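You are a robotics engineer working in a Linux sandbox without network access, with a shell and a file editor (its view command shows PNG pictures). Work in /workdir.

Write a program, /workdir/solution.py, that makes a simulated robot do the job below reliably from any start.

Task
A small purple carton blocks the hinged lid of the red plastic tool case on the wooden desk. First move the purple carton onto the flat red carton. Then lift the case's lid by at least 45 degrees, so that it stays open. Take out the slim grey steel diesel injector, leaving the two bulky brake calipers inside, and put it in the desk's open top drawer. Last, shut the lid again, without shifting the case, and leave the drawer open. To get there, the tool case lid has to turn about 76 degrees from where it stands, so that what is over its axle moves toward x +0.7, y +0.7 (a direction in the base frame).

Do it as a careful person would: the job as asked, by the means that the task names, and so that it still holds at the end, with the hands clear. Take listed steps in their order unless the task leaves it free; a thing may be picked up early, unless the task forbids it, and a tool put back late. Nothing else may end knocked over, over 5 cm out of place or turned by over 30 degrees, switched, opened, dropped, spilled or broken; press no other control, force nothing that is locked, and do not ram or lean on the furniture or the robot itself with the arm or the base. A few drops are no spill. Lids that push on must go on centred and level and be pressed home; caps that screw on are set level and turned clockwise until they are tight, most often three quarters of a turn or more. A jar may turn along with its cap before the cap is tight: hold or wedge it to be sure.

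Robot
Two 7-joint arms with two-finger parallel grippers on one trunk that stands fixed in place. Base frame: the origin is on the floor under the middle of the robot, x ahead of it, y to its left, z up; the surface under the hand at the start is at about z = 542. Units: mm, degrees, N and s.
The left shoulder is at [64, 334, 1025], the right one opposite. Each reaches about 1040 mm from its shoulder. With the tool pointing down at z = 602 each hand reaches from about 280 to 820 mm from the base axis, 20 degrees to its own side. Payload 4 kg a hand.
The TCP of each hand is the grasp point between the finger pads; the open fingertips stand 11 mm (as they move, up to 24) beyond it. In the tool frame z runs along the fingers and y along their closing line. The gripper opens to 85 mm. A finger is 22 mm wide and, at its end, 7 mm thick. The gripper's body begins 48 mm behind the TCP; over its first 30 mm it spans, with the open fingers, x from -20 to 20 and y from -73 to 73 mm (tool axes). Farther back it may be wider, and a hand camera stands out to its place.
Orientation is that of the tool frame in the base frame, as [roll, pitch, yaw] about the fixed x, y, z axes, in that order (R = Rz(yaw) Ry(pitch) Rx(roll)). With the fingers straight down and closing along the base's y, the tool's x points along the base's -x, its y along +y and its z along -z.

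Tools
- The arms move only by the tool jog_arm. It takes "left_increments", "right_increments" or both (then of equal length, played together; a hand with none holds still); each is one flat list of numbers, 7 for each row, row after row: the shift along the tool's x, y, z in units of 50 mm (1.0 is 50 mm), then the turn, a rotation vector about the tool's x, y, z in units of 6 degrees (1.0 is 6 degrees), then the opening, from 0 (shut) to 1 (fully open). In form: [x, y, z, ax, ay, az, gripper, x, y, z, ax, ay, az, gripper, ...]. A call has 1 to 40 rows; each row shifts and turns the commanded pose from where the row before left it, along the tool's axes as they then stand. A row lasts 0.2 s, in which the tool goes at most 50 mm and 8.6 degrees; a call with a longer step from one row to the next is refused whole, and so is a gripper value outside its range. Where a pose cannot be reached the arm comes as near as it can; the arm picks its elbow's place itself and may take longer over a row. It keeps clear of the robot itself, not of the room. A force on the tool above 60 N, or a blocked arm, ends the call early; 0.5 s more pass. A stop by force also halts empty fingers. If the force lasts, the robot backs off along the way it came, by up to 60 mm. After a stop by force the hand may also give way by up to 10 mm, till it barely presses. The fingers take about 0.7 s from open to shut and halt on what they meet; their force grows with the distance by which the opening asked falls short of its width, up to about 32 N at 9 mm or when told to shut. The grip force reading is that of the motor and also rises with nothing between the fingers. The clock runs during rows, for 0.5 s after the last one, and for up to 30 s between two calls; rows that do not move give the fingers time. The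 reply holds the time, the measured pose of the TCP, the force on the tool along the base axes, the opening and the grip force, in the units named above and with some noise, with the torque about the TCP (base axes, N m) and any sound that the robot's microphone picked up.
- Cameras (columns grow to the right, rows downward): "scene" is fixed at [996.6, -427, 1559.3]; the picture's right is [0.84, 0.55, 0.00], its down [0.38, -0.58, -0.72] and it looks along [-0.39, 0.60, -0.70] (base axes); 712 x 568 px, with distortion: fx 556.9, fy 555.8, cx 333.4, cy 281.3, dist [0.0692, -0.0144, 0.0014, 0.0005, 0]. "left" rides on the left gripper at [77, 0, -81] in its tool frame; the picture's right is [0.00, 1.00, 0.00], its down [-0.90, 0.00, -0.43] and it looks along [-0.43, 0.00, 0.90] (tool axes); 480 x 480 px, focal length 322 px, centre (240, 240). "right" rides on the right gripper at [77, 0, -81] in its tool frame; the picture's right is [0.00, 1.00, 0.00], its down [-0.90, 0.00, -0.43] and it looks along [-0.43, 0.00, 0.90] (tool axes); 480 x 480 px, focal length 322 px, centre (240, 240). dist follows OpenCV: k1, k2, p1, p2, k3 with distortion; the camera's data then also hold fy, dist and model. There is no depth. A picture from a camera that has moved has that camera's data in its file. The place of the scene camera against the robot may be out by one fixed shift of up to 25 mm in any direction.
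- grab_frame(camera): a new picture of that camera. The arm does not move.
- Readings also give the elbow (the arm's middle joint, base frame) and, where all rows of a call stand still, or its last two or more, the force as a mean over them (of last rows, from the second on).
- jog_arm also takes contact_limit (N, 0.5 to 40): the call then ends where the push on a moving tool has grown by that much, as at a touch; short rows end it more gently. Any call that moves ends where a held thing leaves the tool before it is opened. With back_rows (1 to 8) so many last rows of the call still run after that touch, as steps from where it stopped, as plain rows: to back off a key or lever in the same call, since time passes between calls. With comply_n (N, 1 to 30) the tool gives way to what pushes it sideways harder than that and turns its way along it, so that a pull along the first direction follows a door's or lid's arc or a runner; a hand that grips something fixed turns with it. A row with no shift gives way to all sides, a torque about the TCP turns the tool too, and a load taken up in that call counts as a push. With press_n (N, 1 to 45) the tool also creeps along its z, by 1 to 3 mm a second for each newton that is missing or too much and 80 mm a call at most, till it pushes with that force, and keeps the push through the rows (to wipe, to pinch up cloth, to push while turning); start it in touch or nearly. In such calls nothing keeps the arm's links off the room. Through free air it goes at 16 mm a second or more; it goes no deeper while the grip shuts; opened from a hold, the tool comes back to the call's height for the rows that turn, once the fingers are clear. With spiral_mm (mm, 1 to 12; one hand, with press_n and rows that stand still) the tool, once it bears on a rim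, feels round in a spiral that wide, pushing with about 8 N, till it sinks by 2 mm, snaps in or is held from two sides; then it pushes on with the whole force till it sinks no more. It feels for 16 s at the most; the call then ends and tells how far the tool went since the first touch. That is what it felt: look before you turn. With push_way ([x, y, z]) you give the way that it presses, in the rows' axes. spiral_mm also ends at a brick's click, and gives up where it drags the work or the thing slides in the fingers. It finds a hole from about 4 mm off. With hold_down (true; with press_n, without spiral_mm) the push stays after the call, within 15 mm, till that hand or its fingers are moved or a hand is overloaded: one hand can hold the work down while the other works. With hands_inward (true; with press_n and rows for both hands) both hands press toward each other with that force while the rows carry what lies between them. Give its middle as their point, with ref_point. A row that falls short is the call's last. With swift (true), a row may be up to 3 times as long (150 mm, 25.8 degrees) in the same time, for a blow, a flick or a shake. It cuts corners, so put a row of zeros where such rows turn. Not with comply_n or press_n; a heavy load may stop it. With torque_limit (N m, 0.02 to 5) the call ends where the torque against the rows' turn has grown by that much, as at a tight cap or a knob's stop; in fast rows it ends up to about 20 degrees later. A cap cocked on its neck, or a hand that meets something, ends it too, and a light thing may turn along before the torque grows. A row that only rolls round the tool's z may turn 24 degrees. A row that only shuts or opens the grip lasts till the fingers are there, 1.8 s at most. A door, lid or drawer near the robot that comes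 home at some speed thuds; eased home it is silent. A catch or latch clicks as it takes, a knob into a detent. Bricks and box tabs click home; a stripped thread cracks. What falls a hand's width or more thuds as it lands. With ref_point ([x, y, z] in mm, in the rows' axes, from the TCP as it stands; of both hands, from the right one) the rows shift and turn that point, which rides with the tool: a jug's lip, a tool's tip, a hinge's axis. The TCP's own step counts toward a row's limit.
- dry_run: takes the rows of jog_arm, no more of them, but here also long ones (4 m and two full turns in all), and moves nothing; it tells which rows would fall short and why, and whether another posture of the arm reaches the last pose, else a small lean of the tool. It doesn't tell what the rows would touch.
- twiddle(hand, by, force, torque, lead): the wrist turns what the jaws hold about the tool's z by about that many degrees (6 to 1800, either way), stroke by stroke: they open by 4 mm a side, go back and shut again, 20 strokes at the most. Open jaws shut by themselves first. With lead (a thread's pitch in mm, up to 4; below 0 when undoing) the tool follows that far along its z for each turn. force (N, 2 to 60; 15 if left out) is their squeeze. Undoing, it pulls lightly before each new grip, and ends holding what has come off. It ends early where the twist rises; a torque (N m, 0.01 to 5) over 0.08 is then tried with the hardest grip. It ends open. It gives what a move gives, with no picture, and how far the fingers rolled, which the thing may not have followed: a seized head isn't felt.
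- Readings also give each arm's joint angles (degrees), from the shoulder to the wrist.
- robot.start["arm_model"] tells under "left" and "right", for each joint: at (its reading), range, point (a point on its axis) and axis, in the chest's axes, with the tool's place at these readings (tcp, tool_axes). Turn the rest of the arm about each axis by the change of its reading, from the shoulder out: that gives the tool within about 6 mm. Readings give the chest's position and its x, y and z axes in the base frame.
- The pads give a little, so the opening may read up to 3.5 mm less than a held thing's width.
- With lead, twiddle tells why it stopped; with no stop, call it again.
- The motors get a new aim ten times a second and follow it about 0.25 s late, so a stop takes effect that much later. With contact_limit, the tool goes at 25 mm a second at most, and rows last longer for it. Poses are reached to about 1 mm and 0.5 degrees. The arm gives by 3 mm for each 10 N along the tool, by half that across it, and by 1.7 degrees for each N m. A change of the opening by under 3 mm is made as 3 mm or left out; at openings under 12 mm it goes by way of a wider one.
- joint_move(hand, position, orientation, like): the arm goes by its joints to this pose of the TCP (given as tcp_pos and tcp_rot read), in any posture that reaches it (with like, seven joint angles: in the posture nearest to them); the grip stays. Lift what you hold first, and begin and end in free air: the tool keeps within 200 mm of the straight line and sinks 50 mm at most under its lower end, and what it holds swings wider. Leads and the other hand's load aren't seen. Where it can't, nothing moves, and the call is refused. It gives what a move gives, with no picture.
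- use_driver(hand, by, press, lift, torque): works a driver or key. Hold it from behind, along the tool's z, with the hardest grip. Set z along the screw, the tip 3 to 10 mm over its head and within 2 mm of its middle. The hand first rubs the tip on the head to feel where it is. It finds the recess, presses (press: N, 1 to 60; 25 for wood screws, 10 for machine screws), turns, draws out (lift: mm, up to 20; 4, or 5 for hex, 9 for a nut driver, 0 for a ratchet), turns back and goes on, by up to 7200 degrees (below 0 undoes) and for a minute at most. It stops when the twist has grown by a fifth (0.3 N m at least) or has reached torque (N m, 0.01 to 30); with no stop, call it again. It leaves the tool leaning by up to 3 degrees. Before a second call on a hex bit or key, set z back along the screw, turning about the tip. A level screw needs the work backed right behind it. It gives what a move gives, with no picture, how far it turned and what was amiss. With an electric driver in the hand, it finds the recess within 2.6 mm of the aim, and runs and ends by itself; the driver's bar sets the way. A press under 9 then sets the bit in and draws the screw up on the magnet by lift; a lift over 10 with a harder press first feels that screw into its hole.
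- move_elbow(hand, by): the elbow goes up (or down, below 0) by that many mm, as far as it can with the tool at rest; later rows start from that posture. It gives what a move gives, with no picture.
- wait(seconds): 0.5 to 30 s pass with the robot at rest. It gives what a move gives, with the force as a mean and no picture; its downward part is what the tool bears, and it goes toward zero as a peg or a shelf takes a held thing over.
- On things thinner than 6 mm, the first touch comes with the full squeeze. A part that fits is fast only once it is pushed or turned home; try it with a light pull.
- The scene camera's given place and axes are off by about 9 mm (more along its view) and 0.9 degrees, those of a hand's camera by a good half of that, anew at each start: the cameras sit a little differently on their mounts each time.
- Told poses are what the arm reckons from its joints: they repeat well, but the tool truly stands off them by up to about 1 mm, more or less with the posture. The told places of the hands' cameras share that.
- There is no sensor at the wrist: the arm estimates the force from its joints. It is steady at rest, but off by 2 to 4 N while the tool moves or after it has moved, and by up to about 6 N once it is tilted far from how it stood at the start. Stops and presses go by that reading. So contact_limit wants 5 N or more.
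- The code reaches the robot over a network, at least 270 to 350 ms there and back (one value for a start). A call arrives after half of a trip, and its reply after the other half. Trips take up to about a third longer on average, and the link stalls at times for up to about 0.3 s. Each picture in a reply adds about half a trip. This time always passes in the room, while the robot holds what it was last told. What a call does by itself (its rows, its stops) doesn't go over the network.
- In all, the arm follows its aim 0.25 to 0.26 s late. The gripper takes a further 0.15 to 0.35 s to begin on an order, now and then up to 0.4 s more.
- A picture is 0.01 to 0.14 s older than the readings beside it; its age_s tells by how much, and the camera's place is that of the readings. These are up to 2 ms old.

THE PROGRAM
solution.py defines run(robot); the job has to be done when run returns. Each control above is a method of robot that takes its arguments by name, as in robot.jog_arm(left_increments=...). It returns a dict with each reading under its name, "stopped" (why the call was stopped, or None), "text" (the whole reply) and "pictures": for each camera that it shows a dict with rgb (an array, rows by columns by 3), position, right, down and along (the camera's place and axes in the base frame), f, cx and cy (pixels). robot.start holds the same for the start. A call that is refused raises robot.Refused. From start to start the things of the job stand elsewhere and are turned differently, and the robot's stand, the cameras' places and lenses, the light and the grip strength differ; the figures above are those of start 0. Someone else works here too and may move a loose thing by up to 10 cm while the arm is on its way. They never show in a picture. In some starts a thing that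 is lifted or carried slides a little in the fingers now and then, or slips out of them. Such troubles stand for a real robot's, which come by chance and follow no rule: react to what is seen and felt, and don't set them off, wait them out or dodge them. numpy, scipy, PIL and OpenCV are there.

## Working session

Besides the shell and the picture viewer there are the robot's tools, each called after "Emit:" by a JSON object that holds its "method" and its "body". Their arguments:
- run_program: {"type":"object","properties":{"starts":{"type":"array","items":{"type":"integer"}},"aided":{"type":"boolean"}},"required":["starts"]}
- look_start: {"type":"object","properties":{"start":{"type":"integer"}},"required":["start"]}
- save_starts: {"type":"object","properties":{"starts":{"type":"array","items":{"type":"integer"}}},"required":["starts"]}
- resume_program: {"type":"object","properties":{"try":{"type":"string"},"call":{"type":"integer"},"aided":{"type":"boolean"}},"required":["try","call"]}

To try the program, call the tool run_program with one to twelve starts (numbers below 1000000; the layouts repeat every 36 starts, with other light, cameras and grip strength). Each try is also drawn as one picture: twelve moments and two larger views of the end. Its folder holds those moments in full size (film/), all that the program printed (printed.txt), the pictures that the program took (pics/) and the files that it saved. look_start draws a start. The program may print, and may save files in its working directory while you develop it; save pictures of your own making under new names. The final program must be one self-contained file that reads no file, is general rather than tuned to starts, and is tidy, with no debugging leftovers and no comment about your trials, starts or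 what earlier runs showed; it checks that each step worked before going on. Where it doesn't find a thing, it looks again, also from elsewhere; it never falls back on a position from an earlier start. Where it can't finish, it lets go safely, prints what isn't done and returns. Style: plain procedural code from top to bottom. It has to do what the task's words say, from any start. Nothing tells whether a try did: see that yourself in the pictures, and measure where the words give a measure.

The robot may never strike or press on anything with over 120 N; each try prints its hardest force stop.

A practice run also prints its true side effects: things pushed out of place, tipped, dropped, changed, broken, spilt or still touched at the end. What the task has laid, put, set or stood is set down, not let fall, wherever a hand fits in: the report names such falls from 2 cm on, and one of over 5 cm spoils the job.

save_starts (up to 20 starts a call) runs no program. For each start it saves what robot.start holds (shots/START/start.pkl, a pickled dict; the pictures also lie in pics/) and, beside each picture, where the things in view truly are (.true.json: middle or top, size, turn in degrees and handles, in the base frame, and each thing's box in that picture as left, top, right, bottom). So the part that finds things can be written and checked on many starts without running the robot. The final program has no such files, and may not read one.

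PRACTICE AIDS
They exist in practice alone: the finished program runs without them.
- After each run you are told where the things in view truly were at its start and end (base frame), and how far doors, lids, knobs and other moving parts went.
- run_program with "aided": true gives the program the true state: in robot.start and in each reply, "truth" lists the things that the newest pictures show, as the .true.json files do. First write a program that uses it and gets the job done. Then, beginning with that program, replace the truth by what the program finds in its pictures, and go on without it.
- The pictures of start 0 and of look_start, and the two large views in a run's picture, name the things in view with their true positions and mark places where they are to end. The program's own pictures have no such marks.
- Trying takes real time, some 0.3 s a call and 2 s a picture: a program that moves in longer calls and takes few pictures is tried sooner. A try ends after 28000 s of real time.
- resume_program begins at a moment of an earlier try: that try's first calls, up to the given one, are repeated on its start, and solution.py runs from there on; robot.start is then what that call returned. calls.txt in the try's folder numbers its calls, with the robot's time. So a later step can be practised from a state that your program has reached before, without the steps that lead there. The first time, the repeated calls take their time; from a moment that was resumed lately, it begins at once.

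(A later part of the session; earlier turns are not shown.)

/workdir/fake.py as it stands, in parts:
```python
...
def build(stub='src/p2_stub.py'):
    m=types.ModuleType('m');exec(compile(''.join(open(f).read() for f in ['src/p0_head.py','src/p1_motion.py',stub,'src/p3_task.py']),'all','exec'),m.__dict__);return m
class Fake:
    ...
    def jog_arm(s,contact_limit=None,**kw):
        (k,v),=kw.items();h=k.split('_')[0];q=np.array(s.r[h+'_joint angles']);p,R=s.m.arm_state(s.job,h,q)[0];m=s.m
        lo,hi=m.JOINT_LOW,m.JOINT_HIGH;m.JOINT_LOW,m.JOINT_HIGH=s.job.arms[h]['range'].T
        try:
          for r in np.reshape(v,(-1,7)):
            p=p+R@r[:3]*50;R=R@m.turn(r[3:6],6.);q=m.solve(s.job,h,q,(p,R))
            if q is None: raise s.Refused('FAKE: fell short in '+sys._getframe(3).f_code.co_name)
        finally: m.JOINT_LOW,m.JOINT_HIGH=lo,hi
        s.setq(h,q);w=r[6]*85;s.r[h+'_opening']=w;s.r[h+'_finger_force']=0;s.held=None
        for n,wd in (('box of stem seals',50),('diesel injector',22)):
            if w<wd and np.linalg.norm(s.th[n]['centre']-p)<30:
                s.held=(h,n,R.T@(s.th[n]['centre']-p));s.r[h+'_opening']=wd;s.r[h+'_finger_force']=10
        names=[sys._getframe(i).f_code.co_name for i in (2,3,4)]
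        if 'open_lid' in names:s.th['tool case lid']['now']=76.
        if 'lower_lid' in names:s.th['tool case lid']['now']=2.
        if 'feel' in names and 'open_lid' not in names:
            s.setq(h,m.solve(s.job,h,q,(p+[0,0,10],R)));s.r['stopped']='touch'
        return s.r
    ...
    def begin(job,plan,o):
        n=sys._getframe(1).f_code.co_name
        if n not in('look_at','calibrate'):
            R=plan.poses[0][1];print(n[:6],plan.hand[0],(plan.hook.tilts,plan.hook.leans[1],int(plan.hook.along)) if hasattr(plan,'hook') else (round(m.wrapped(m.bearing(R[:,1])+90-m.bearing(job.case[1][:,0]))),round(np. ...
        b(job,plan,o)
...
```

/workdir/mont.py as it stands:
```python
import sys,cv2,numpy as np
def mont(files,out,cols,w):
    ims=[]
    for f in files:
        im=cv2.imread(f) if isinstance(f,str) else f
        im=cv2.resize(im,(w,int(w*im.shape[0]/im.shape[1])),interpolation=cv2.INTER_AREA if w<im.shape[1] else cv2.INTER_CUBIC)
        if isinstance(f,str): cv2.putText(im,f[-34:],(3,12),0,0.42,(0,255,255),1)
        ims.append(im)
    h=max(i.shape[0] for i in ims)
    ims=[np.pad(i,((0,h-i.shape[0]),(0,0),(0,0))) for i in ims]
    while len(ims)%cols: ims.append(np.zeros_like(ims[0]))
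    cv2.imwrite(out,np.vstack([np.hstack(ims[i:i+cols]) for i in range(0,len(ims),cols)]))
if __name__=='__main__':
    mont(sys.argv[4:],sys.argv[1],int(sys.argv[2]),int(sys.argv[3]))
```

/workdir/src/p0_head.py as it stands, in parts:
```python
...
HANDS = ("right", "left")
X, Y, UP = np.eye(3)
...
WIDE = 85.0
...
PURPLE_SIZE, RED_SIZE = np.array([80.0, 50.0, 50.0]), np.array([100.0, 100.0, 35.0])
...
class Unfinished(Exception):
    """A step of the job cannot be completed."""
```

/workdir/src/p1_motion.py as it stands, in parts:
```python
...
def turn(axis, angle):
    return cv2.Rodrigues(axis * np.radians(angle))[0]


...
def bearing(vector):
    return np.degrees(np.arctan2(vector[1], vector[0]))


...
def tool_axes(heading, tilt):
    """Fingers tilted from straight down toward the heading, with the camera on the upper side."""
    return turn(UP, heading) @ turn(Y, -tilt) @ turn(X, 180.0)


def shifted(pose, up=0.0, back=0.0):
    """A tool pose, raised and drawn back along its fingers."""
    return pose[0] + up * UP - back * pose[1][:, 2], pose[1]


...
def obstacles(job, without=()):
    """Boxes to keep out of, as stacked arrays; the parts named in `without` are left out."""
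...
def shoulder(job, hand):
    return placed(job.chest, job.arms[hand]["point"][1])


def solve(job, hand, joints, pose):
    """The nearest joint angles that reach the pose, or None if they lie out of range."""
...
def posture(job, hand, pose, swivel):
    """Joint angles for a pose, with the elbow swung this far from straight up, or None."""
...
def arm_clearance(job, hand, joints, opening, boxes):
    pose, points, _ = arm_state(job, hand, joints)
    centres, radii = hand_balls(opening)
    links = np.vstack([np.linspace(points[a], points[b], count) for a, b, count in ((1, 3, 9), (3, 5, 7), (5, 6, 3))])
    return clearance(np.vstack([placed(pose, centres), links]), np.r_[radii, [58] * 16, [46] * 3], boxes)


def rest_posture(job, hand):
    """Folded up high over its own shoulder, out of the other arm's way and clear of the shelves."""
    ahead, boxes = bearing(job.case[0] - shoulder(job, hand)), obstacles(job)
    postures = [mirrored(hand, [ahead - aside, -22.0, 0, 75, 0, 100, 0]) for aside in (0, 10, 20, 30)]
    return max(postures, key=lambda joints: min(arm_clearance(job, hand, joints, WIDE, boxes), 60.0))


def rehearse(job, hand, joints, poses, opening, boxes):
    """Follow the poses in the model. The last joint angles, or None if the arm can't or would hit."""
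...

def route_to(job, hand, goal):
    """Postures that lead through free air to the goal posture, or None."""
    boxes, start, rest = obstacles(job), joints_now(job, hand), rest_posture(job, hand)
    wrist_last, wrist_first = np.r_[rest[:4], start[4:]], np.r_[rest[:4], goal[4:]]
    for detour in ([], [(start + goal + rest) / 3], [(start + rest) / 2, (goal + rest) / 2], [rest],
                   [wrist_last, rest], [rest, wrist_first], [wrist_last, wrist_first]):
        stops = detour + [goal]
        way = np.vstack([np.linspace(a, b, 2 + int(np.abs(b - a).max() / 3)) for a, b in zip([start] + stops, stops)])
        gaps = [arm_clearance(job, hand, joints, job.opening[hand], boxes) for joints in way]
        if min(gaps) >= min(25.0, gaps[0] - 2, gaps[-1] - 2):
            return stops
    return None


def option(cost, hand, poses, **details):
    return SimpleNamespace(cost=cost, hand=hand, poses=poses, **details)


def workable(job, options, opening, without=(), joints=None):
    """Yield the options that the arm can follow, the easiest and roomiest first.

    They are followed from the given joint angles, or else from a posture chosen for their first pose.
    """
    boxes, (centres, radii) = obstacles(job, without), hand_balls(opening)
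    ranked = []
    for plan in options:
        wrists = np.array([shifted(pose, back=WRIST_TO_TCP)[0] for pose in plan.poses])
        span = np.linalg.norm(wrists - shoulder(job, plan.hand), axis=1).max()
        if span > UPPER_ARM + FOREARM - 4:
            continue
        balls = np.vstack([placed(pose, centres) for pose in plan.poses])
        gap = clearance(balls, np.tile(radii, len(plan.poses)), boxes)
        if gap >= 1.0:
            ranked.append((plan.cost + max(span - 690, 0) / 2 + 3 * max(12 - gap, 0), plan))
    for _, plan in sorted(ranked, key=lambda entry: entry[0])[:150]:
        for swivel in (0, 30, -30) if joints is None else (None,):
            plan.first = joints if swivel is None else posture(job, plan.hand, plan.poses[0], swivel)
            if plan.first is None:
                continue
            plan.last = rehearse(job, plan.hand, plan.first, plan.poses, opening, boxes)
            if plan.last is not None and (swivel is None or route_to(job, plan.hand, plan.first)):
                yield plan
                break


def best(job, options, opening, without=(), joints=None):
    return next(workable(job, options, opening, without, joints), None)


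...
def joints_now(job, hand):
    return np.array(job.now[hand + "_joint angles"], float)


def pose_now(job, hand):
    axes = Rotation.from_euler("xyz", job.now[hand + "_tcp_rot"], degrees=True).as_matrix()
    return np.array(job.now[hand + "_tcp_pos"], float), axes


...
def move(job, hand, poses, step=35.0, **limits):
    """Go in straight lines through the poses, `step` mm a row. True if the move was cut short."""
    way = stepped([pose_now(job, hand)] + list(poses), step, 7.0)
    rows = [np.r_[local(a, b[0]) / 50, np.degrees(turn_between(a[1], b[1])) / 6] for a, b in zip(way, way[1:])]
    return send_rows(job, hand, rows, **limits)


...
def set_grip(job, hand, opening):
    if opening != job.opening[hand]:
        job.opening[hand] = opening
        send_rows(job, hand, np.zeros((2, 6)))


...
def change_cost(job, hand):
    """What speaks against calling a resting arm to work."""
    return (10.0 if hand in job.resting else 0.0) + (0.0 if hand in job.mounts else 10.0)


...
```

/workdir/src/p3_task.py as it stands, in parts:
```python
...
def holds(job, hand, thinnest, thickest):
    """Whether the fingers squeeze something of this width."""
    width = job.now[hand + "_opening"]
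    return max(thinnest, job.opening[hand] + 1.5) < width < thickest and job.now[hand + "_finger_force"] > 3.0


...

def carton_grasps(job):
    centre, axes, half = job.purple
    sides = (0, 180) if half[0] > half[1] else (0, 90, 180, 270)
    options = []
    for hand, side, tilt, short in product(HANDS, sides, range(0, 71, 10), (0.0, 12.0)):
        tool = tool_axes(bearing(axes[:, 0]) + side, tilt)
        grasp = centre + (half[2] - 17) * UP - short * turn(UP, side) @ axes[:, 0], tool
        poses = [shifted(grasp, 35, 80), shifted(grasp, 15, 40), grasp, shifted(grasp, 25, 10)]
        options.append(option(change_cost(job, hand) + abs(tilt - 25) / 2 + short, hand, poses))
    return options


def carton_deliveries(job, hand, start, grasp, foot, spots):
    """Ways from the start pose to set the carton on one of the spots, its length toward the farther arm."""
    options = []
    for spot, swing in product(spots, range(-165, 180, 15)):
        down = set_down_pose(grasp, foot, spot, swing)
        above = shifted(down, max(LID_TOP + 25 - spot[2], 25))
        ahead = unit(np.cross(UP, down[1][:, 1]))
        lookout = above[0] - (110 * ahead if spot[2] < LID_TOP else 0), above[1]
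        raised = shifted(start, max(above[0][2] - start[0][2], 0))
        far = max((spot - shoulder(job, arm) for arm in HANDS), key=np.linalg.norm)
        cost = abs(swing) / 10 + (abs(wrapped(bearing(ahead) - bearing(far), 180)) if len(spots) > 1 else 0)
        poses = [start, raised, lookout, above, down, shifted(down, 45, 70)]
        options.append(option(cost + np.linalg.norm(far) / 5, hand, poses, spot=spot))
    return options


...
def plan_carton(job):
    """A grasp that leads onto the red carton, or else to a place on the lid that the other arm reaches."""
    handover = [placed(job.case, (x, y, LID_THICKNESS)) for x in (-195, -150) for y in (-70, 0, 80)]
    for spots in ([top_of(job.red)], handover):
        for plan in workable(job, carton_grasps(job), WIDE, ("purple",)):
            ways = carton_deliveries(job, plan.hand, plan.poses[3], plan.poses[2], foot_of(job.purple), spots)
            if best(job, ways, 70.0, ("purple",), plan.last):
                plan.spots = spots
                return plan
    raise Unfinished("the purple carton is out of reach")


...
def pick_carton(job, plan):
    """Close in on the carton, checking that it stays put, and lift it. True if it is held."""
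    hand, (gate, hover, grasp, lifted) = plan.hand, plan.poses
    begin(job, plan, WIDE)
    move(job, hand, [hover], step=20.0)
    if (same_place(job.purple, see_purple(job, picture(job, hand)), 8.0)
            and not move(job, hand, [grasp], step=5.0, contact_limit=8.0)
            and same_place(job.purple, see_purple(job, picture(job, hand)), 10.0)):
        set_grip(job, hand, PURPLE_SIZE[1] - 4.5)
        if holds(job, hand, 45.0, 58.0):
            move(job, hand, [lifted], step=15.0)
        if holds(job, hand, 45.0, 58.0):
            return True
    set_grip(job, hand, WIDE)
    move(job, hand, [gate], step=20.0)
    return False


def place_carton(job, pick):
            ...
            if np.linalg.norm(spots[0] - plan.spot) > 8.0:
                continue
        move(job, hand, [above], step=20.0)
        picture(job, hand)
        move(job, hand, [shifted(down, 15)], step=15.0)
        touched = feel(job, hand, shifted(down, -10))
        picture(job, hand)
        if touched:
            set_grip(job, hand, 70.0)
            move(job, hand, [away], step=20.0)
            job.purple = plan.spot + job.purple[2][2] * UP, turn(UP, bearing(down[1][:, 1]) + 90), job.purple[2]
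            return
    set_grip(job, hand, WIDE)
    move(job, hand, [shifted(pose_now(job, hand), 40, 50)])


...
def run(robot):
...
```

```bash
cd /workdir && export OMP_NUM_THREADS=1 && python3 - <<'E'
s=open('src/p1_motion.py').read()
old=s[s.index('def route_to'):s.index('def option')]
new='''def route_to(job, hand, goal):
    """Postures that lead through free air to the goal posture, or None."""
    boxes, start, rest = obstacles(job), joints_now(job, hand), rest_posture(job, hand)
    opening = job.opening[hand]
    margin = min(25.0, *(arm_clearance(job, hand, joints, opening, boxes) - 2 for joints in (start, goal)))
    detours = [[], [(start + goal + rest) / 3], [(start + rest) / 2, (goal + rest) / 2], [rest]]
    for size, joint, sign in product((15, 35), np.eye(7)[[0, 1, 3, 5]], (-1, 1)):
        detours += [[stop + sign * size * joint for stop in detour] for detour in detours[1:3]]
    for detour in detours:
        stops = detour + [goal]
        way = np.vstack([np.linspace(a, b, 2 + int(np.abs(b - a).max() / 3)) for a, b in zip([start] + stops, stops)])
        if all(arm_clearance(job, hand, joints, opening, boxes) >= margin for joints in way):
            return stops
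    return None


'''
s=s.replace(old,new)
open('src/p1_motion.py','w').write(s)
E
(python3 fake.py $(seq 0 2 35) > /tmp/a.txt &  python3 fake.py $(seq 1 2 35) > /tmp/b.txt; wait); cat /tmp/a.txt /tmp/b.txt
```

```text
0 pick_c r (-52, 60)|open_l r ((62, 70), -20, 0)|move_i r (-15, 30)|lower_ r ((62, 70), -20, 0)|press_ r (0, 30)| 2s
2 pick_c r (-30, 30)|open_l r ((62, 62), -20, 0)|move_i r (-15, 20)|lower_ r ((62, 62), -5, 0)|press_ r (0, 10)| 2s
4 pick_c r (-89, 30)|open_l r ((62, 62), -20, 0)|move_i r (-15, 20)|lower_ r ((62, 62), -5, 0)|press_ r (0, 10)| 2s
6 pick_c r (-61, 20)|open_l r ((62, 62), -20, 0)|move_i r (-30, 20)|lower_ r ((62, 62), -5, 0)|press_ r (0, 10)| 2s
8 pick_c r (-33, 40)|open_l r ((62, 62), -20, 0)|move_i r (-15, 20)|lower_ r ((62, 62), -20, 0)|press_ r (0, 20)| 2s
10 pick_c r (-86, 20)|open_l r ((62, 62), -5, 0)|move_i r (-15, 20)|lower_ r ((62, 62), -5, 0)|press_ r (0, 10)| 2s
12 pick_c r (-49, 40)|open_l r ((62, 62), -20, 0)|move_i r (-15, 20)|lower_ r ((62, 62), -20, 0)|press_ r (0, 20)| 2s
14 pick_c r (-67, 50)|open_l r ((62, 70), -20, 0)|move_i r (-15, 30)|lower_ r ((62, 70), -20, 0)|press_ r (0, 30)| 2s
16 pick_c r (-14, 30)|open_l r ((62, 70), -20, 0)|move_i r (-30, 30)|lower_ r ((62, 70), -20, 0)|press_ r (0, 30)| 2s
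18 pick_c r (13, 40)|open_l r ((62, 70), -20, 0)|move_i r (-15, 30)|lower_ r ((62, 70), -20, 0)|press_ r (0, 30)| 2s
20 NOT DONE the purple carton is out of reach
 0s
22 pick_c r (2, 70)|open_l l ((62, 62), -50, 0)|move_i r (-15, 40)|lower_ l ((62, 62), -50, 0)|press_ l (-60, 40)| 2s
24 NOT DONE the purple carton is out of reach
 0s
26 pick_c r (9, 40)|open_l r ((62, 70), -20, 0)|move_i r (-15, 30)|lower_ r ((62, 70), -20, 0)|press_ r (0, 30)| 2s
28 pick_c l (-34, 50)|open_l l ((62, 70), -50, 25)|move_i l (-45, 40)|lower_ l ((62, 70), -50, 25)|press_ l (-45, 40)| 2s
30 pick_c r (-37, 70)|open_l r ((62, 70), -20, 0)|move_i r (-15, 30)|lower_ r ((62, 70), -20, 0)|press_ r (0, 30)| 2s
32 pick_c r (-54, 60)|open_l r ((62, 70), -20, 0)|move_i r (-30, 30)|lower_ r ((62, 70), -20, 0)|press_ r (0, 30)| 2s
34 NOT DONE the purple carton is out of reach
 0s
1 NOT DONE the purple carton is out of reach
 0s
3 pick_c r (-30, 50)|open_l r ((62, 70), -20, 0)|move_i r (-30, 30)|lower_ r ((62, 70), -20, 0)|press_ r (0, 30)| 2s
5 NOT DONE the purple carton is out of reach
 0s
7 pick_c l (-96, 40)|open_l l ((62, 62), -50, 0)|move_i r (-15, 40)|lower_ l ((62, 62), -50, 0)|press_ l (-60, 40)| 2s
9 pick_c r (-4, 40)|open_l r ((62, 70), -20, 0)|move_i r (-15, 20)|lower_ r ((62, 70), -20, 0)|press_ r (0, 30)| 2s
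11 NOT DONE the purple carton is out of reach
 0s
13 pick_c l (-120, 40)|open_l l ((62, 62), -35, 0)|move_i r (-30, 20)|lower_ r ((62, 62), -20, 0)|press_ r (0, 20)| 2s
15 pick_c r (20, 70)|open_l l ((62, 70), -35, 0)|move_i r (-15, 40)|lower_ l ((62, 62), -35, 0)|press_ l (-60, 30)| 2s
17 pick_c r (2, 50)|open_l r ((62, 62), -20, 0)|move_i r (-15, 20)|lower_ r ((62, 62), -5, 0)|press_ r (0, 20)| 2s
19 pick_c l (-56, 40)|open_l l ((62, 62), -35, 0)|move_i r (-15, 30)|lower_ l ((62, 62), -35, 0)|press_ l (-45, 40)| 2s
21 NOT DONE the purple carton is out of reach
 0s
23 NOT DONE the purple carton is out of reach
 0s
25 pick_c l (-64, 30)|open_l l ((62, 62), -20, 0)|move_i r (-15, 20)|lower_ r ((62, 62), -20, 0)|press_ r (0, 20)| 2s
27 pick_c r (-66, 60)|open_l r ((62, 70), -20, 0)|move_i r (-30, 30)|lower_ r ((62, 70), -20, 0)|press_ r (0, 30)| 2s
29 pick_c r (-10, 50)|open_l l ((62, 62), -35, 0)|move_i r (-15, 50)|lower_ l ((62, 62), -35, 0)|press_ l (-60, 30)| 2s
31 pick_c r (-53, 20)|open_l r ((62, 62), -20, 0)|move_i r (-15, 20)|lower_ r ((62, 62), -5, 0)|press_ r (0, 10)| 2s
33 pick_c r (40, 50)|open_l r ((62, 70), -20, 0)|move_i r (-15, 30)|lower_ r ((62, 70), -20, 0)|press_ r (-15, 30)| 2s
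35 NOT DONE the purple carton is out of reach
 0s
```

```bash
cd /workdir && export OMP_NUM_THREADS=1 && cat > dbg2.py <<'E'
import sys,numpy as np
from fake import *
m=build()
names=['desk','wall','shelves','bottles','drawer','case','lid','purple','red']
def plan_carton(job):
    c,A,h=job.purple
    for o in m.carton_grasps(job):
        wr=np.array([m.shifted(p,back=m.WRIST_TO_TCP)[0] for p in o.poses]);sp=np.linalg.norm(wr-m.shoulder(job,o.hand),axis=1)
        if sp.min()>731: continue
        R=o.poses[0][1]
        qs=[m.posture(job,o.hand,p,0) for p in o.poses]
        q=next((q for q in qs[::-1] if q is not None),None)
        print(o.hand,'tilt',round(np.degrees(np.arccos(-R[2,2]))),sp.round(),[q is not None for q in qs],None if q is None else (q.round(),{nm:g for nm in names if nm!='purple' and (g:=round(m.arm_clearance(job,o.hand,q,85.,m.obstacles(job,[k for k in names if k!=nm]))))<10}))
    raise m.Unfinished('')
m.plan_carton=plan_carton
for n in map(int,sys.argv[1:]):
    print(n);m.run(Fake(m,n))
E
python3 dbg2.py 23 5 35 34 | grep -v "NOT DONE"
```

```text
23
left tilt 40 [711. 723. 740. 739.] [True, True, False, False] (array([  5.,  72.,   0.,  17., -18.,  54.,  29.]), {'shelves': -51})
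left tilt 40 [701. 712. 729. 728.] [True, True, False, False] (array([  5.,  68.,   0.,  26., -20.,  50.,  31.]), {'shelves': -50})
left tilt 50 [658. 678. 702. 697.] [True, True, True, True] (array([  4.,  69.,   1.,  35., -35.,  34.,  45.]), {'shelves': -50})
left tilt 50 [647. 667. 691. 686.] [True, True, True, True] (array([  4.,  66.,   1.,  40., -38.,  31.,  49.]), {'shelves': -56})
left tilt 60 [614. 641. 672. 665.] [True, True, True, True] (array([  4.,  66.,   1.,  49., -75.,  23.,  86.]), {'shelves': -58})
left tilt 60 [603. 631. 661. 654.] [True, True, True, True] (array([  3.,  65.,   1.,  53., -80.,  23.,  92.]), {'shelves': -58})
left tilt 70 [584. 617. 653. 643.] [True, True, True, True] (array([  2.,  68.,  -0.,  57.,  64., -27., -52.]), {'shelves': -58})
left tilt 70 [573. 607. 642. 632.] [True, True, True, True] (array([  2.,  66.,  -0.,  61.,  61., -28., -48.]), {'shelves': -58})
5
left tilt 30 [710. 707. 710. 713.] [True, True, True, True] (array([  6.,  67.,   0.,  26., -25.,  69.,  56.]), {'shelves': -47})
left tilt 30 [704. 700. 703. 706.] [True, True, True, True] (array([  6.,  65.,   0.,  31., -25.,  67.,  58.]), {'shelves': -54})
left tilt 40 [668. 671. 678. 679.] [True, True, True, True] (array([  3.,  61.,   0.,  44., -39.,  55.,  71.]), {'shelves': -58})
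left tilt 40 [662. 664. 671. 672.] [True, True, True, True] (array([  3.,  60.,   0.,  47., -40.,  54.,  73.]), {'shelves': -58})
left tilt 50 [632. 640. 652. 651.] [True, True, True, True] (array([  1.,  60.,   0.,  55., -58.,  49.,  90.]), {'shelves': -58})
left tilt 50 [626. 633. 646. 644.] [True, True, True, True] (array([ -0.,  59.,   0.,  57., -59.,  49.,  92.]), {'shelves': -58})
left tilt 60 [604. 617. 634. 630.] [True, True, True, True] (array([ -2.,  61.,   0.,  62., -77.,  50., 110.]), {'shelves': -58})
left tilt 60 [599. 611. 627. 624.] [True, True, True, True] (array([ -3.,  60.,   0.,  64., -77.,  50., 111.]), {'shelves': -58})
left tilt 70 [587. 604. 623. 617.] [True, True, True, True] (array([ -4.,  64.,   0.,  65.,  88., -55., -55.]), {'shelves': -58})
left tilt 70 [583. 598. 617. 611.] [True, True, True, True] (array([ -5.,  64.,   0.,  67.,  88., -56., -54.]), {'shelves': -58})
35
left tilt 40 [728. 731. 739. 740.] [True, False, False, False] (array([  1.,  69.,  -0.,  15., -34.,  75.,  61.]), {'shelves': -48})
left tilt 40 [722. 725. 732. 733.] [True, True, False, False] (array([  2.,  72.,  -0.,  19., -35.,  69.,  64.]), {'shelves': -47})
left tilt 50 [694. 702. 714. 713.] [True, True, True, True] (array([  1.,  72.,  -0.,  28., -49.,  59.,  76.]), {'shelves': -50})
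left tilt 50 [688. 696. 708. 707.] [True, True, True, True] (array([  0.,  70.,  -0.,  32., -50.,  58.,  79.]), {'shelves': -51})
left tilt 60 [668. 680. 696. 693.] [True, True, True, True] (array([ -1.,  71.,   0.,  39., -67.,  55.,  94.]), {'shelves': -58})
left tilt 60 [663. 675. 690. 687.] [True, True, True, True] (array([ -2.,  70.,   0.,  42., -68.,  55.,  97.]), {'shelves': -58})
left tilt 70 [652. 668. 687. 681.] [True, True, True, True] (array([ -3.,  73.,   0.,  44.,  97., -57., -70.]), {'shelves': -58})
left tilt 70 [647. 662. 681. 675.] [True, True, True, True] (array([ -4.,  72.,   0.,  47.,  96., -57., -68.]), {'shelves': -58})
34
left tilt 30 [739. 732. 730. 734.] [False, True, True, False] (array([ 11.,  73.,  -0.,  18., -28.,  78.,  70.]), {'shelves': -25})
left tilt 30 [735. 728. 725. 730.] [False, True, True, True] (array([ 10.,  70.,  -0.,  18., -28.,  80.,  70.]), {'shelves': -28})
left tilt 40 [711. 708. 709. 712.] [True, True, True, True] (array([  8.,  67.,  -0.,  31., -40.,  71.,  80.]), {'shelves': -41})
left tilt 40 [708. 704. 705. 708.] [True, True, True, True] (array([  7.,  66.,  -0.,  34., -40.,  70.,  82.]), {'shelves': -47})
left tilt 50 [689. 689. 693. 694.] [True, True, True, True] (array([  4.,  66.,  -0.,  41., -53.,  67.,  93.]), {'shelves': -55})
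left tilt 50 [686. 686. 690. 691.] [True, True, True, True] (array([  4.,  66.,  -0.,  42., -53.,  67.,  94.]), {'shelves': -58})
left tilt 60 [673. 676. 683. 682.] [True, True, True, True] (array([  2.,  68.,  -0.,  46., -66.,  67., 105.]), {'shelves': -58})
left tilt 60 [671. 673. 680. 679.] [True, True, True, True] (array([  1.,  67.,  -0.,  47., -66.,  67., 106.]), {'shelves': -58})
left tilt 70 [664. 670. 679. 676.] [True, True, True, True] (array([  0.,  71.,  -0.,  48., -78.,  70., 115.]), {'shelves': -58})
left tilt 70 [663. 668. 677. 673.] [True, True, True, True] (array([ -1.,  71.,  -0.,  49., -77.,  71., 116.]), {'shelves': -58})
```

```bash
cd /workdir && export OMP_NUM_THREADS=1 && python3 - <<'E'
s=open('src/p1_motion.py').read()
old=s[s.index('    for _, plan in sorted(ranked'):s.index('def best')]
new='''    ranked = [plan for _, plan in sorted(ranked, key=lambda entry: entry[0])[:200]]
    for swivels, plan in product([(0, 30, -30), (60, -60, 90, -90)] if joints is None else [(None,)], ranked):
        for swivel in swivels:
            plan.first = joints if swivel is None else posture(job, plan.hand, plan.poses[0], swivel)
            if plan.first is None:
                continue
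            plan.last = rehearse(job, plan.hand, plan.first, plan.poses, opening, boxes)
            if plan.last is not None and (swivel is None or route_to(job, plan.hand, plan.first)):
                plan.swivel = swivel
                yield plan
                break


'''
s=s.replace(old,new)
open('src/p1_motion.py','w').write(s)
s=open('src/p3_task.py').read()
old=s[s.index('def carton_grasps'):s.index('def carton_deliveries')]
new='''def carton_grasps(job):
    """Grasps across the carton: squarely, or askew so that the jaws turn it, or else by its ends."""
    centre, axes, half = job.purple
    options = []
    for hand, side, skew, tilt, short in product(HANDS, range(4), (0, -10, 10, -20, 20), range(0, 71, 10), (0.0, 0.3)):
        width, length = 2 * half[1 - side % 2], 2 * half[side % 2]
        if width > length and skew:
            continue
        tool = tool_axes(bearing(axes[:, 0]) + 90 * side + skew, tilt)
        grasp = centre + (half[2] - 17) * UP - short * length / 2 * turn(UP, 90 * side) @ axes[:, 0], tool
        poses = [shifted(grasp, 35, 80), shifted(grasp, 15, 40), grasp, shifted(grasp, 25, 10)]
        cost = change_cost(job, hand) + abs(tilt - 25) / 2 + 30 * short + abs(skew) + 1.5 * (width - PURPLE_SIZE[1])
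        options.append(option(cost, hand, poses, width=width, skew=skew))
    return options


'''
s=s.replace(old,new)
s=s.replace("set_grip(job, hand, PURPLE_SIZE[1] - 4.5)","set_grip(job, hand, plan.width - 4.5)")
s=s.replace("""        if holds(job, hand, 45.0, 58.0):
            move(job, hand, [lifted], step=15.0)
        if holds(job, hand, 45.0, 58.0):""","""        if holds(job, hand, plan.width - 4, plan.width + 3):
            move(job, hand, [lifted], step=15.0)
        if holds(job, hand, plan.width - 4, plan.width + 3):""")
s=s.replace("holds(job, hand, 45.0, 58.0)","holds(job, hand, pick.width - 4, pick.width + 3)")
s=s.replace('best(job, ways, 70.0, ("purple",)','best(job, ways, WIDE, ("purple",)').replace("set_grip(job, hand, 70.0)","set_grip(job, hand, WIDE)")
open('src/p3_task.py','w').write(s)
s=open('fake.py').read()
s=s.replace("for n,wd in (('box of stem seals',50),('diesel injector',22)):","for n,wd in (('box of stem seals',50 if w<60 else 80),('diesel injector',22)):")
s=s.replace("round(np.degrees(np.arccos(-R[2,2])))),end='|')","round(np.degrees(np.arccos(-R[2,2])))),*([int(plan.width),plan.skew] if hasattr(plan,'width') else []),*(['sw',plan.swivel] if plan.swivel else []),end='|')")
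open('fake.py','w').write(s)
E
(python3 fake.py $(seq 0 2 35) > /tmp/a.txt &  python3 fake.py $(seq 1 2 35) > /tmp/b.txt; wait); cat /tmp/a.txt /tmp/b.txt | sed 's/|open_l.*//'
```

```text
0 pick_c r (-52, 60) 50 0
2 pick_c r (-30, 30) 50 0
4 pick_c r (-79, 30) 50 10
6 pick_c r (-61, 20) 50 0
8 pick_c r (-33, 40) 50 0
10 pick_c r (-86, 20) 50 0
12 pick_c r (-49, 40) 50 0
14 pick_c r (-67, 50) 50 0
16 pick_c r (-14, 30) 50 0
18 pick_c r (13, 40) 50 0
20 pick_c r (-39, 30) 80 0
22 pick_c r (-8, 70) 50 -10
24 pick_c r (-30, 60) 80 0
26 pick_c r (9, 40) 50 0
28 pick_c l (-34, 50) 50 0 sw 30
30 pick_c r (-37, 70) 50 0
32 pick_c r (-54, 60) 50 0
34 pick_c l (-113, 40) 50 10 sw 30
1 pick_c r (14, 50) 50 -20
3 pick_c r (-30, 50) 50 0
5 pick_c l (-92, 40) 50 10 sw 30
7 pick_c l (-96, 40) 50 0 sw 30
9 pick_c r (-4, 40) 50 0
11 pick_c r (36, 60) 50 -10
13 pick_c l (-120, 40) 50 0 sw 30
15 pick_c r (10, 60) 50 -10
17 pick_c r (2, 50) 50 0
19 pick_c r (-46, 60) 50 10
21 pick_c r (23, 70) 50 -20
23 pick_c l (-63, 50) 50 10 sw 30
25 pick_c l (-64, 30) 50 0
27 pick_c r (-66, 60) 50 0
29 pick_c r (-10, 50) 50 0
31 pick_c r (-53, 20) 50 0
33 pick_c r (30, 50) 50 -10
35 pick_c l (-94, 50) 50 10 sw 30
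```

```bash
cd /workdir && cat /tmp/a.txt /tmp/b.txt | sed 's/.*|open_l/open_l/' | grep -n -E "NOT|sw| l " 
```

```text
6:open_l r ((62, 62), -5, 0) sw 30|move_i r (-15, 20)|lower_ r ((62, 62), -5, 0)|press_ r (0, 10)| 2s
12:open_l l ((62, 62), -50, 0)|move_i r (-15, 40)|lower_ l ((62, 62), -50, 0) sw 30|press_ l (-60, 40)| 2s
13:open_l l ((62, 62), -35, 0) sw 30|move_i r (0, 40)|lower_ l ((62, 62), -35, 0) sw 30|press_ l (-45, 30)| 2s
15:open_l l ((62, 70), -50, 25) sw 30|move_i l (-45, 40)|lower_ l ((62, 70), -50, 25) sw 30|press_ l (-45, 40)| 2s
18:open_l l ((62, 62), -20, 0)|move_i r (-15, 20)|lower_ r ((62, 62), -20, 0)|press_ r (0, 20)| 2s
21:open_l l ((62, 62), -35, 0) sw 30|move_i r (0, 40)|lower_ l ((62, 62), -35, 0) sw 30|press_ l (-45, 30)| 2s
22:open_l l ((62, 62), -50, 0)|move_i r (-15, 40)|lower_ l ((62, 62), -50, 0) sw 30|press_ l (-60, 40)| 2s
24:open_l l ((62, 62), -35, 0) sw 30|move_i r (0, 40)|lower_ l ((62, 62), -35, 0) sw 30|press_ l (-60, 30)| 2s
25:open_l l ((62, 62), -35, 0)|move_i r (-30, 20)|lower_ r ((62, 62), -20, 0)|press_ r (0, 20)| 2s
26:open_l l ((62, 70), -35, 0) sw 30|move_i r (-15, 40)|lower_ l ((62, 62), -35, 0) sw 30|press_ l (-60, 30)| 2s
29:open_l l ((62, 62), -35, 0) sw 30|move_i r (0, 40)|lower_ l ((62, 62), -35, 0) sw 30|press_ l (-45, 30)| 2s
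30:open_l l ((62, 62), -35, 0) sw 30|move_i l (-30, 30)|lower_ l ((62, 62), -35, 0) sw 30|press_ l (-60, 30)| 2s
31:open_l l ((62, 62), -20, 0)|move_i r (-15, 20)|lower_ r ((62, 62), -20, 0)|press_ r (0, 20)| 2s
33:open_l l ((62, 62), -35, 0) sw 30|move_i r (-15, 50)|lower_ l ((62, 62), -35, 0)|press_ l (-60, 30)| 2s
34:open_l r ((62, 62), -20, 0) sw 30|move_i r (-15, 20)|lower_ r ((62, 62), -5, 0)|press_ r (0, 10)| 2s
36:open_l l ((62, 62), -50, 0) sw 30|move_i r (-15, 30)|lower_ l ((62, 62), -50, 0)|press_ l (-60, 40)| 2s
```

```bash
cd /workdir && df -h . | tail -1; ls runs/008_start2 runs/008_start2/pics | head -30; cat runs/008_start2/pics/$(ls runs/008_start2/pics | grep json | tail -1) | head -c 1500; echo; head -c 600 runs/008_start2/calls.txt; du -sh runs/*
cat > src/p9_debug.py <<'E'


# ---- development wrapper
import sys as _sys, pickle as _pickle, time as _time
_run=run
class _Log:
    def __init__(s,r):
        s.r=r;s.start=r.start;s.Refused=r.Refused;s.n=0;s.last=r.start;s.pics=[];s.calls=[];s.t=_time.process_time()
    def __getattr__(s,name):
        f=getattr(s.r,name)
        def g(**kw):
            st=[];fr=_sys._getframe(1);job=None
            while fr and fr.f_code.co_name!='run':
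                st.append('%s:%d'%(fr.f_code.co_name,fr.f_lineno));job=job or fr.f_locals.get('job');fr=fr.f_back
            s.n+=1
            try: r=f(**kw)
            except s.Refused as e:
                print(s.n,name,st[::-1],'REFUSED',e);raise
            tag='>'.join(x for x in st[::-1] if x.split(':')[0] not in('send_rows','move','picture','travel','<listcomp>'))
            if name=='grab_frame':
                p=dict(r['pictures'][kw['camera']]);p['png']=cv2.imencode('.png',p.pop('rgb'))[1]
                p.update(hand=kw['camera'],n=s.n,tag=tag,truth=r.get('truth'),now={k:v for k,v in s.last.items() if k not in('pictures','truth','arm_model')},
                         job={k:(dict(v) if isinstance(v,dict) else v) for k,v in vars(job).items() if k not in('robot','now','arms')})
                s.pics.append(p);print(s.n,'pic',kw['camera'],tag)
            else:
                h=kw.get('hand') or next((k.split('_')[0] for k in kw if k.endswith('_increments')),'right')
                ex=''
                q=np.array(r[h+'_joint angles'])
                if name=='joint_move': ex='dq %.1f'%np.abs(q-kw['like']).max()
                elif name=='jog_arm':
                    p,R=pose_now(job,h);qq=joints_now(job,h)
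                    for row in np.reshape(kw[h+'_increments'],(-1,7)):
                        p=p+R@row[:3]*50;R=R@turn(row[3:6],6.);qq=solve(job,h,qq,(p,R)) if qq is not None else None
                    ex='err %.1f dq %s'%(np.linalg.norm(p-r[h+'_tcp_pos']),'-' if qq is None else '%.1f'%np.abs(q-qq).max())
                s.last=r
                print(s.n,'t%.0f'%r['clock'],name[:3],h[0],tag,np.round(r[h+'_tcp_pos']).astype(int),'F',np.round(r[h+'_force'],1),'o',r[h+'_opening'],r[h+'_finger_force'],ex,('STOP '+r['stopped']) if r['stopped'] else '',*[l for l in r['text'].split('\n') if 'heard' in l])
            return r
        return g
def run(robot):
    L=_Log(robot)
    try: _run(L)
    finally:
        st={k:v for k,v in robot.start.items()}
        _pickle.dump((st,L.pics),open('log.pkl','wb'));print('cpu %.0f'%(_time.process_time()-L.t));print(' '*3000)
E
cat > build.sh <<'E'
#!/bin/bash
# build.sh stub|real|final
cd /workdir
case $1 in
 stub) cat src/p0_head.py src/p1_motion.py src/p2_stub.py src/p3_task.py src/p9_debug.py > solution.py;;
 real) cat src/p0_head.py src/p1_motion.py src/p2_vision.py src/p3_task.py src/p9_debug.py > solution.py;;
 final) cat src/p0_head.py src/p1_motion.py src/p2_vision.py src/p3_task.py > solution.py;;
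esac
python3 -m py_compile solution.py && wc -l solution.py
E
chmod +x build.sh; ./build.sh stub
```

```text
/dev/vda        252G  1.6G   80G   2% /
runs/008_start2:
calls.txt
film
film.png
pics
printed.txt
solution.py

runs/008_start2/pics:
087_right.json
087_right.png
089_scene.json
089_scene.png
091_right.json
091_right.png
096_right.json
096_right.png
100_right.json
100_right.png
103_right.json
103_right.png
107_right.json
107_right.png
111_right.json
111_right.png
113_right.json
113_right.png
116_right.json
116_right.png
118_right.json
{"position": [595.6, -457.2, 910.4], "right": [0.4651, -0.0008, 0.8852], "down": [-0.6309, -0.7017, 0.3309], "along": [0.6209, -0.7125, -0.3269], "f": 321.5, "cx": 240.0, "cy": 240.0, "age_s": 0.024}
1 5.5 s jog_arm
2 7.8 s jog_arm
3 8.2 s grab_frame
4 10.4 s jog_arm
5 10.7 s grab_frame
6 11.9 s jog_arm
7 12.3 s grab_frame
8 13.6 s jog_arm
9 14.0 s grab_frame
10 15.6 s jog_arm
11 16.0 s grab_frame
12 17.9 s jog_arm
13 19.4 s jog_arm
14 21.1 s jog_arm
15 22.7 s jog_arm
16 24.1 s jog_arm
17 24.4 s grab_frame
18 29.5 s jog_arm
19 29.8 s grab_frame
20 32.0 s jog_arm
21 34.9 s jog_arm
22 37.1 s jog_arm
23 39.0 s jog_arm
24 39.3 s grab_frame
25 43.3 s jog_arm
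26 43.7 s grab_frame
27 46.4 s jog_arm
28 47.8 s wait
29 48.1 s grab_frame
30 49.9 s jog_arm
31 50.3 s grab_frame
32 57.3 s jog_arm
33 57.18M	runs/003_start2
18M	runs/004_start2
9.3M	runs/005_start2
12M	runs/006_start2
11M	runs/007_start2
12M	runs/008_start2
843 solution.py
```

Emit:
{"method": "run_program", "body": {"starts": [0,5], "aided": true}}

```text
start 0: the program ran to its end; ended at 325 s after 147 calls; force stops 0; side effects: none; picture: runs/009_start0/film.png
truly, at the start (base frame, mm): box of stem seals middle [807.0, 132.0, 864.0], turned 173.0 degrees; box of piston rings middle [644.0, 273.0, 757.0], turned 25.0 degrees; tool case lid middle [855.0, 77.0, 830.0], turned to -0.0 degrees (shut 0.0, open 105.0); wooden desk top drawer top [531.0, 45.0, 542.0], turned -45.0 degrees; can of copper grease middle [240.0, 549.0, 1249.0], turned -44.0 degrees; brake caliper middle [356.0, 454.0, 957.0], turned -45.0 degrees; brake caliper middle [249.0, 560.0, 957.0], turned -44.0 degrees
truly, at the end (base frame, mm): box of stem seals middle [813.0, 133.0, 864.0], turned 173.0 degrees; box of piston rings middle [644.0, 273.0, 757.0], turned 25.0 degrees; tool case lid middle [855.0, 77.0, 830.0], turned to -0.0 degrees (shut 0.0, open 105.0); wooden desk top drawer top [531.0, 45.0, 542.0], turned -45.0 degrees; tool case middle [839.0, 61.0, 770.0], turned -45.0 degrees; tin of body filler middle [748.0, 396.0, 775.0], turned -43.0 degrees; can of copper grease middle [240.0, 549.0, 1249.0], turned -44.0 degrees; wooden desk top drawer middle [499.0, 13.0, 593.0], slid to 260.0 (shut 0.0, open 332.0); spray bottle middle [976.0, -226.0, 875.0], turned 65.0 degrees
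truly, parts that move: tool case lid turns from 0 (shut) to 105 (open) degrees: -0 at the start, -0 to -0 on the way, -0 at the end; wooden desk top drawer slides from 0 (shut) to 332 (open) mm: 260 at the start, 260 to 260 on the way, 260 at the end

start 5: the program ran to its end; ended at 431 s after 185 calls; force stops 0; side effects: none; picture: runs/009_start5/film.png
truly, at the start (base frame, mm): box of stem seals middle [843.0, 117.0, 864.0], turned 123.0 degrees; box of piston rings middle [625.0, 215.0, 757.0], turned 130.0 degrees; tool case lid middle [886.0, 108.0, 830.0], turned to -0.0 degrees (shut 0.0, open 105.0); wooden desk top drawer top [531.0, 45.0, 542.0], turned -45.0 degrees; can of copper grease middle [240.0, 549.0, 1249.0], turned -44.0 degrees; brake caliper middle [356.0, 454.0, 957.0], turned -45.0 degrees; can of copper grease middle [176.0, 612.0, 1249.0], turned -43.0 degrees
truly, at the end (base frame, mm): box of stem seals middle [886.0, 10.0, 864.0], turned 129.0 degrees; box of piston rings middle [625.0, 215.0, 757.0], turned 130.0 degrees; tool case lid middle [886.0, 108.0, 830.0], turned to -0.0 degrees (shut 0.0, open 105.0); wooden desk top drawer top [531.0, 45.0, 542.0], turned -45.0 degrees; tool case middle [870.0, 92.0, 770.0], turned -45.0 degrees; spray bottle middle [976.0, -226.0, 875.0], turned 65.0 degrees; second spray bottle trigger middle [960.0, -260.0, 965.0], turned to -0.0 degrees (shut 0.0, open 20.0); tin of body filler middle [779.0, 426.0, 775.0], turned -43.0 degrees; canister of coolant middle [1245.0, -100.0, 876.0], turned -45.0 degrees
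truly, parts that move: tool case lid turns from 0 (shut) to 105 (open) degrees: -0 at the start, -0 to -0 on the way, -0 at the end; second spray bottle trigger turns from 0 (shut) to 20 (open) degrees: -0 at the start, -0 to -0 on the way, -0 at the end; spray bottle trigger turns from 0 (shut) to 20 (open) degrees: -0 at the start, -0 to -0 on the way, -0 at the end; wooden desk top drawer slides from 0 (shut) to 332 (open) mm: 260 at the start, 260 to 260 on the way, 260 at the end
```

```bash
cd /workdir && ls runs/009_start0; cut -c1-260 runs/009_start0/printed.txt | head -42; tail -3 runs/009_start0/printed.txt | cut -c1-200
```

```text
calls.txt
film
film.png
log.pkl
pics
printed.txt
solution.py
1 t9 joi l calibrate:434>begin:368>rest:360 [ 260  209 1329] F [-0.1 -0.1 -0.9] o 85.1 0.0 dq 1.0 
2 t11 joi r calibrate:434>begin:370 [ 531   -5 1114] F [-0.2  0.   0.6] o 85.1 0.0 dq 1.3 
3 t14 joi r calibrate:434>begin:370 [ 720  -58 1048] F [ 0.  -0.1 -0.1] o 85.1 0.1 dq 0.6 
4 pic right calibrate:435
5 t18 jog r calibrate:437 [ 720  -58 1048] F [-0.8  0.6  0.3] o 85.1 0.0 err 0.9 dq 1.8 
6 pic right calibrate:438
7 t22 jog r calibrate:437 [ 720  -57 1049] F [ 0.5 -0.3  0. ] o 85.1 0.0 err 0.8 dq 0.8 
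8 pic right calibrate:438
9 t26 joi r move_carton:591>locate:453>look_at:390>begin:370 [ 726   51 1036] F [ 0.3  0.8 -0.4] o 85.1 0.0 dq 0.9 
10 pic right move_carton:591>locate:453>look_at:391
11 t29 joi r move_carton:592>locate:453>look_at:390>begin:370 [563 192 928] F [ 0.3  0.1 -0.1] o 85.1 0.0 dq 2.1 
12 pic right move_carton:592>locate:453>look_at:391
13 t33 joi r move_carton:597>pick_carton:543>begin:370 [636 162 893] F [-1.  -0.1 -1.2] o 85.1 0.1 dq 2.0 
14 t37 joi r move_carton:597>pick_carton:543>begin:370 [738 141 947] F [-0.9  0.4 -0.8] o 85.1 0.1 dq 2.1 
15 t38 jog r move_carton:597>pick_carton:544 [773 136 907] F [-1.1  0.  -1.4] o 85.1 0.0 err 0.8 dq 0.5 
16 pic right move_carton:597>pick_carton:545
17 t42 jog r move_carton:597>pick_carton:546 [806 131 871] F [-0.6 -0.2 -0.8] o 85.1 0.2 err 1.3 dq 0.6 
18 pic right move_carton:597>pick_carton:547
19 t44 jog r move_carton:597>pick_carton:548>set_grip:337 [806 132 871] F [-0.9 -0.2 -0.7] o 63.8 26.1 err 0.5 dq 0.0 
20 t46 jog r move_carton:597>pick_carton:553>set_grip:337 [806 132 871] F [-0.7 -0.2 -1. ] o 85.1 0.0 err 0.1 dq 0.1 
21 t48 jog r move_carton:597>pick_carton:554 [738 140 947] F [-0.3  0.3 -1.5] o 85.1 0.1 err 0.3 dq 0.9 
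22 t52 joi r move_carton:591>locate:453>look_at:390>begin:370 [726  55 938] F [ 0.3 -0.3 -0.5] o 85.1 0.2 dq 0.6 
23 t56 joi r move_carton:591>locate:453>look_at:390>begin:370 [ 726   51 1035] F [-0.4  0.   0. ] o 85.1 0.0 dq 0.5 
24 pic right move_carton:591>locate:453>look_at:391
25 t60 joi r move_carton:592>locate:453>look_at:390>begin:370 [562 193 928] F [-0.3  1.2 -1.4] o 85.1 0.2 dq 1.2 
26 pic right move_carton:592>locate:453>look_at:391
27 t64 joi r move_carton:597>pick_carton:543>begin:370 [639 162 895] F [0.1 0.1 0.5] o 85.1 0.1 dq 2.7 
28 t67 joi r move_carton:597>pick_carton:543>begin:370 [739 141 947] F [-0.7  0.4 -1.1] o 85.1 0.1 dq 2.1 
29 t68 jog r move_carton:597>pick_carton:544 [774 136 907] F [-0.2  0.6 -1.6] o 85.1 0.1 err 0.9 dq 0.6 
30 pic right move_carton:597>pick_carton:545
31 t72 jog r move_carton:597>pick_carton:546 [808 132 872] F [ 0.   0.  -0.9] o 85.1 0.1 err 0.5 dq 0.7 
32 pic right move_carton:597>pick_carton:547
33 t74 jog r move_carton:597>pick_carton:548>set_grip:337 [808 132 872] F [ 0.  -0.1 -0.8] o 64.2 26.3 err 0.5 dq 0.1 
34 t76 jog r move_carton:597>pick_carton:553>set_grip:337 [808 132 872] F [-0.1  0.1 -0.9] o 85.1 0.0 err 0.2 dq 0.1 
35 t78 jog r move_carton:597>pick_carton:554 [739 141 948] F [-0.6  0.3 -1.8] o 85.1 0.1 err 0.8 dq 1.5 
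36 t82 joi r move_carton:591>locate:453>look_at:390>begin:370 [728  55 938] F [-0.2 -0.3  0.3] o 85.1 0.1 dq 0.5 
37 t87 joi r move_carton:591>locate:453>look_at:390>begin:370 [ 727   51 1035] F [ 0.4 -0.7  0.2] o 85.1 0.0 dq 0.7 
38 pic right move_carton:591>locate:453>look_at:391
39 t91 joi r move_carton:592>locate:453>look_at:390>begin:370 [565 191 930] F [0.1 0.2 1. ] o 85.1 0.1 dq 0.7 
40 pic right move_carton:592>locate:453>look_at:391
41 t95 joi r move_carton:597>pick_carton:543>begin:370 [639 161 896] F [ 0.5 -0.1  0. ] o 85.1 0.0 dq 1.7 
42 t99 joi r move_carton:597>pick_carton:543>begin:370 [739 141 947] F [-0.6 -0.1 -1.1] o 85.1 0.1 dq 2.1 
NOT DONE the purple carton does not stay on the red carton
cpu 3
                                                                                                                                                                                                        
```

```bash
cd /workdir && python3 mont.py /tmp/m.png 3 480 runs/009_start0/pics/0{04,06,10,12,16,18}_right.png; grep -E "set_grip|STOP|NOT|REF" runs/009_start5/printed.txt | cut -c1-220 | head -20
```

```text
39 t102 jog l move_carton:597>pick_carton:548>set_grip:337 [860  28 872] F [-0.1 -1.2  2. ] o 61.9 28.4 err 0.5 dq 0.8 
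40 t104 jog l move_carton:597>pick_carton:553>set_grip:337 [860  28 871] F [-0.6 -0.8 -0.1] o 85.1 0.0 err 1.1 dq 0.3 
57 t144 jog l move_carton:597>pick_carton:548>set_grip:337 [862  27 874] F [-0.9 -0.8  1.6] o 61.2 29.9 err 1.2 dq 0.1 
58 t146 jog l move_carton:597>pick_carton:553>set_grip:337 [862  28 872] F [-0.5 -2.  -1.2] o 85.1 0.1 err 1.3 dq 0.2 
75 t185 jog l move_carton:597>pick_carton:548>set_grip:337 [866  26 872] F [ 0.  -1.9 -1.4] o 61.2 29.6 err 0.5 dq 0.1 
76 t187 jog l move_carton:597>pick_carton:553>set_grip:337 [866  27 872] F [-0.2 -1.8 -1.8] o 85.1 0.0 err 0.1 dq 0.3 
93 t225 jog l move_carton:597>pick_carton:548>set_grip:337 [867  26 873] F [-0.8 -1.   2.4] o 54.0 24.8 err 3.9 dq 0.3 
94 t227 jog l move_carton:597>pick_carton:553>set_grip:337 [867  26 870] F [-1.  -1.  -0.7] o 85.1 0.1 err 3.4 dq 0.3 
111 t265 jog l move_carton:597>pick_carton:548>set_grip:337 [871  21 876] F [-0.9 -0.3  1.4] o 56.8 31.1 err 2.7 dq 0.1 
112 t267 jog l move_carton:597>pick_carton:553>set_grip:337 [871  21 873] F [ 0.1 -1.2 -0.8] o 85.1 0.0 err 2.5 dq 0.3 
129 t306 jog l move_carton:597>pick_carton:548>set_grip:337 [876  18 876] F [-1.  -0.6  3.1] o 54.3 25.8 err 5.4 dq 0.4 
130 t308 jog l move_carton:597>pick_carton:553>set_grip:337 [876  18 877] F [-0.6 -1.5 -1.7] o 85.1 0.0 err 0.2 dq 0.2 
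147 t347 jog l move_carton:597>pick_carton:548>set_grip:337 [879  14 874] F [ 0.  -0.9  2.1] o 58.0 30.3 err 1.7 dq 0.5 
148 t348 jog l move_carton:597>pick_carton:553>set_grip:337 [879  14 872] F [-0.2 -1.3 -0.3] o 85.1 0.1 err 2.1 dq 0.7 
165 t387 jog l move_carton:597>pick_carton:548>set_grip:337 [883  12 872] F [-0.6 -1.9 -0.3] o 61.6 29.1 err 1.4 dq 0.9 
166 t389 jog l move_carton:597>pick_carton:553>set_grip:337 [882  12 871] F [-0.2 -2.8 -1.9] o 85.1 0.0 err 0.9 dq 0.3 
183 t427 jog l move_carton:597>pick_carton:548>set_grip:337 [884  11 872] F [-0.8 -3.8  0.3] o 60.4 29.5 err 1.1 dq 0.1 
184 t429 jog l move_carton:597>pick_carton:553>set_grip:337 [884  11 871] F [-0.9 -3.8 -0.2] o 84.7 0.1 err 0.1 dq 0.0 
NOT DONE the purple carton does not stay on the red carton[ WARN:0@0.010] global loadsave.cpp:275 findDecoder imread_('runs/009_start0/pics/004_right.png'): can't open/read file: check file path/integrity
Traceback (most recent call last):
  File "/workdir/mont.py", line 14, in <module>
    mont(sys.argv[4:],sys.argv[1],int(sys.argv[2]),int(sys.argv[3]))
    ~~~~^^^^^^^^^^^^^^^^^^^^^^^^^^^^^^^^^^^^^^^^^^^^^^^^^^^^^^^^^^^^
  File "/workdir/mont.py", line 6, in mont
    im=cv2.resize(im,(w,int(w*im.shape[0]/im.shape[1])),interpolation=cv2.INTER_AREA if w<im.shape[1] else cv2.INTER_CUBIC)
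                              ^^^^^^^^
AttributeError: 'NoneType' object has no attribute 'shape'
```

View /tmp/m.png

```text
The path /tmp/m.png does not exist. Please provide a valid path.
```

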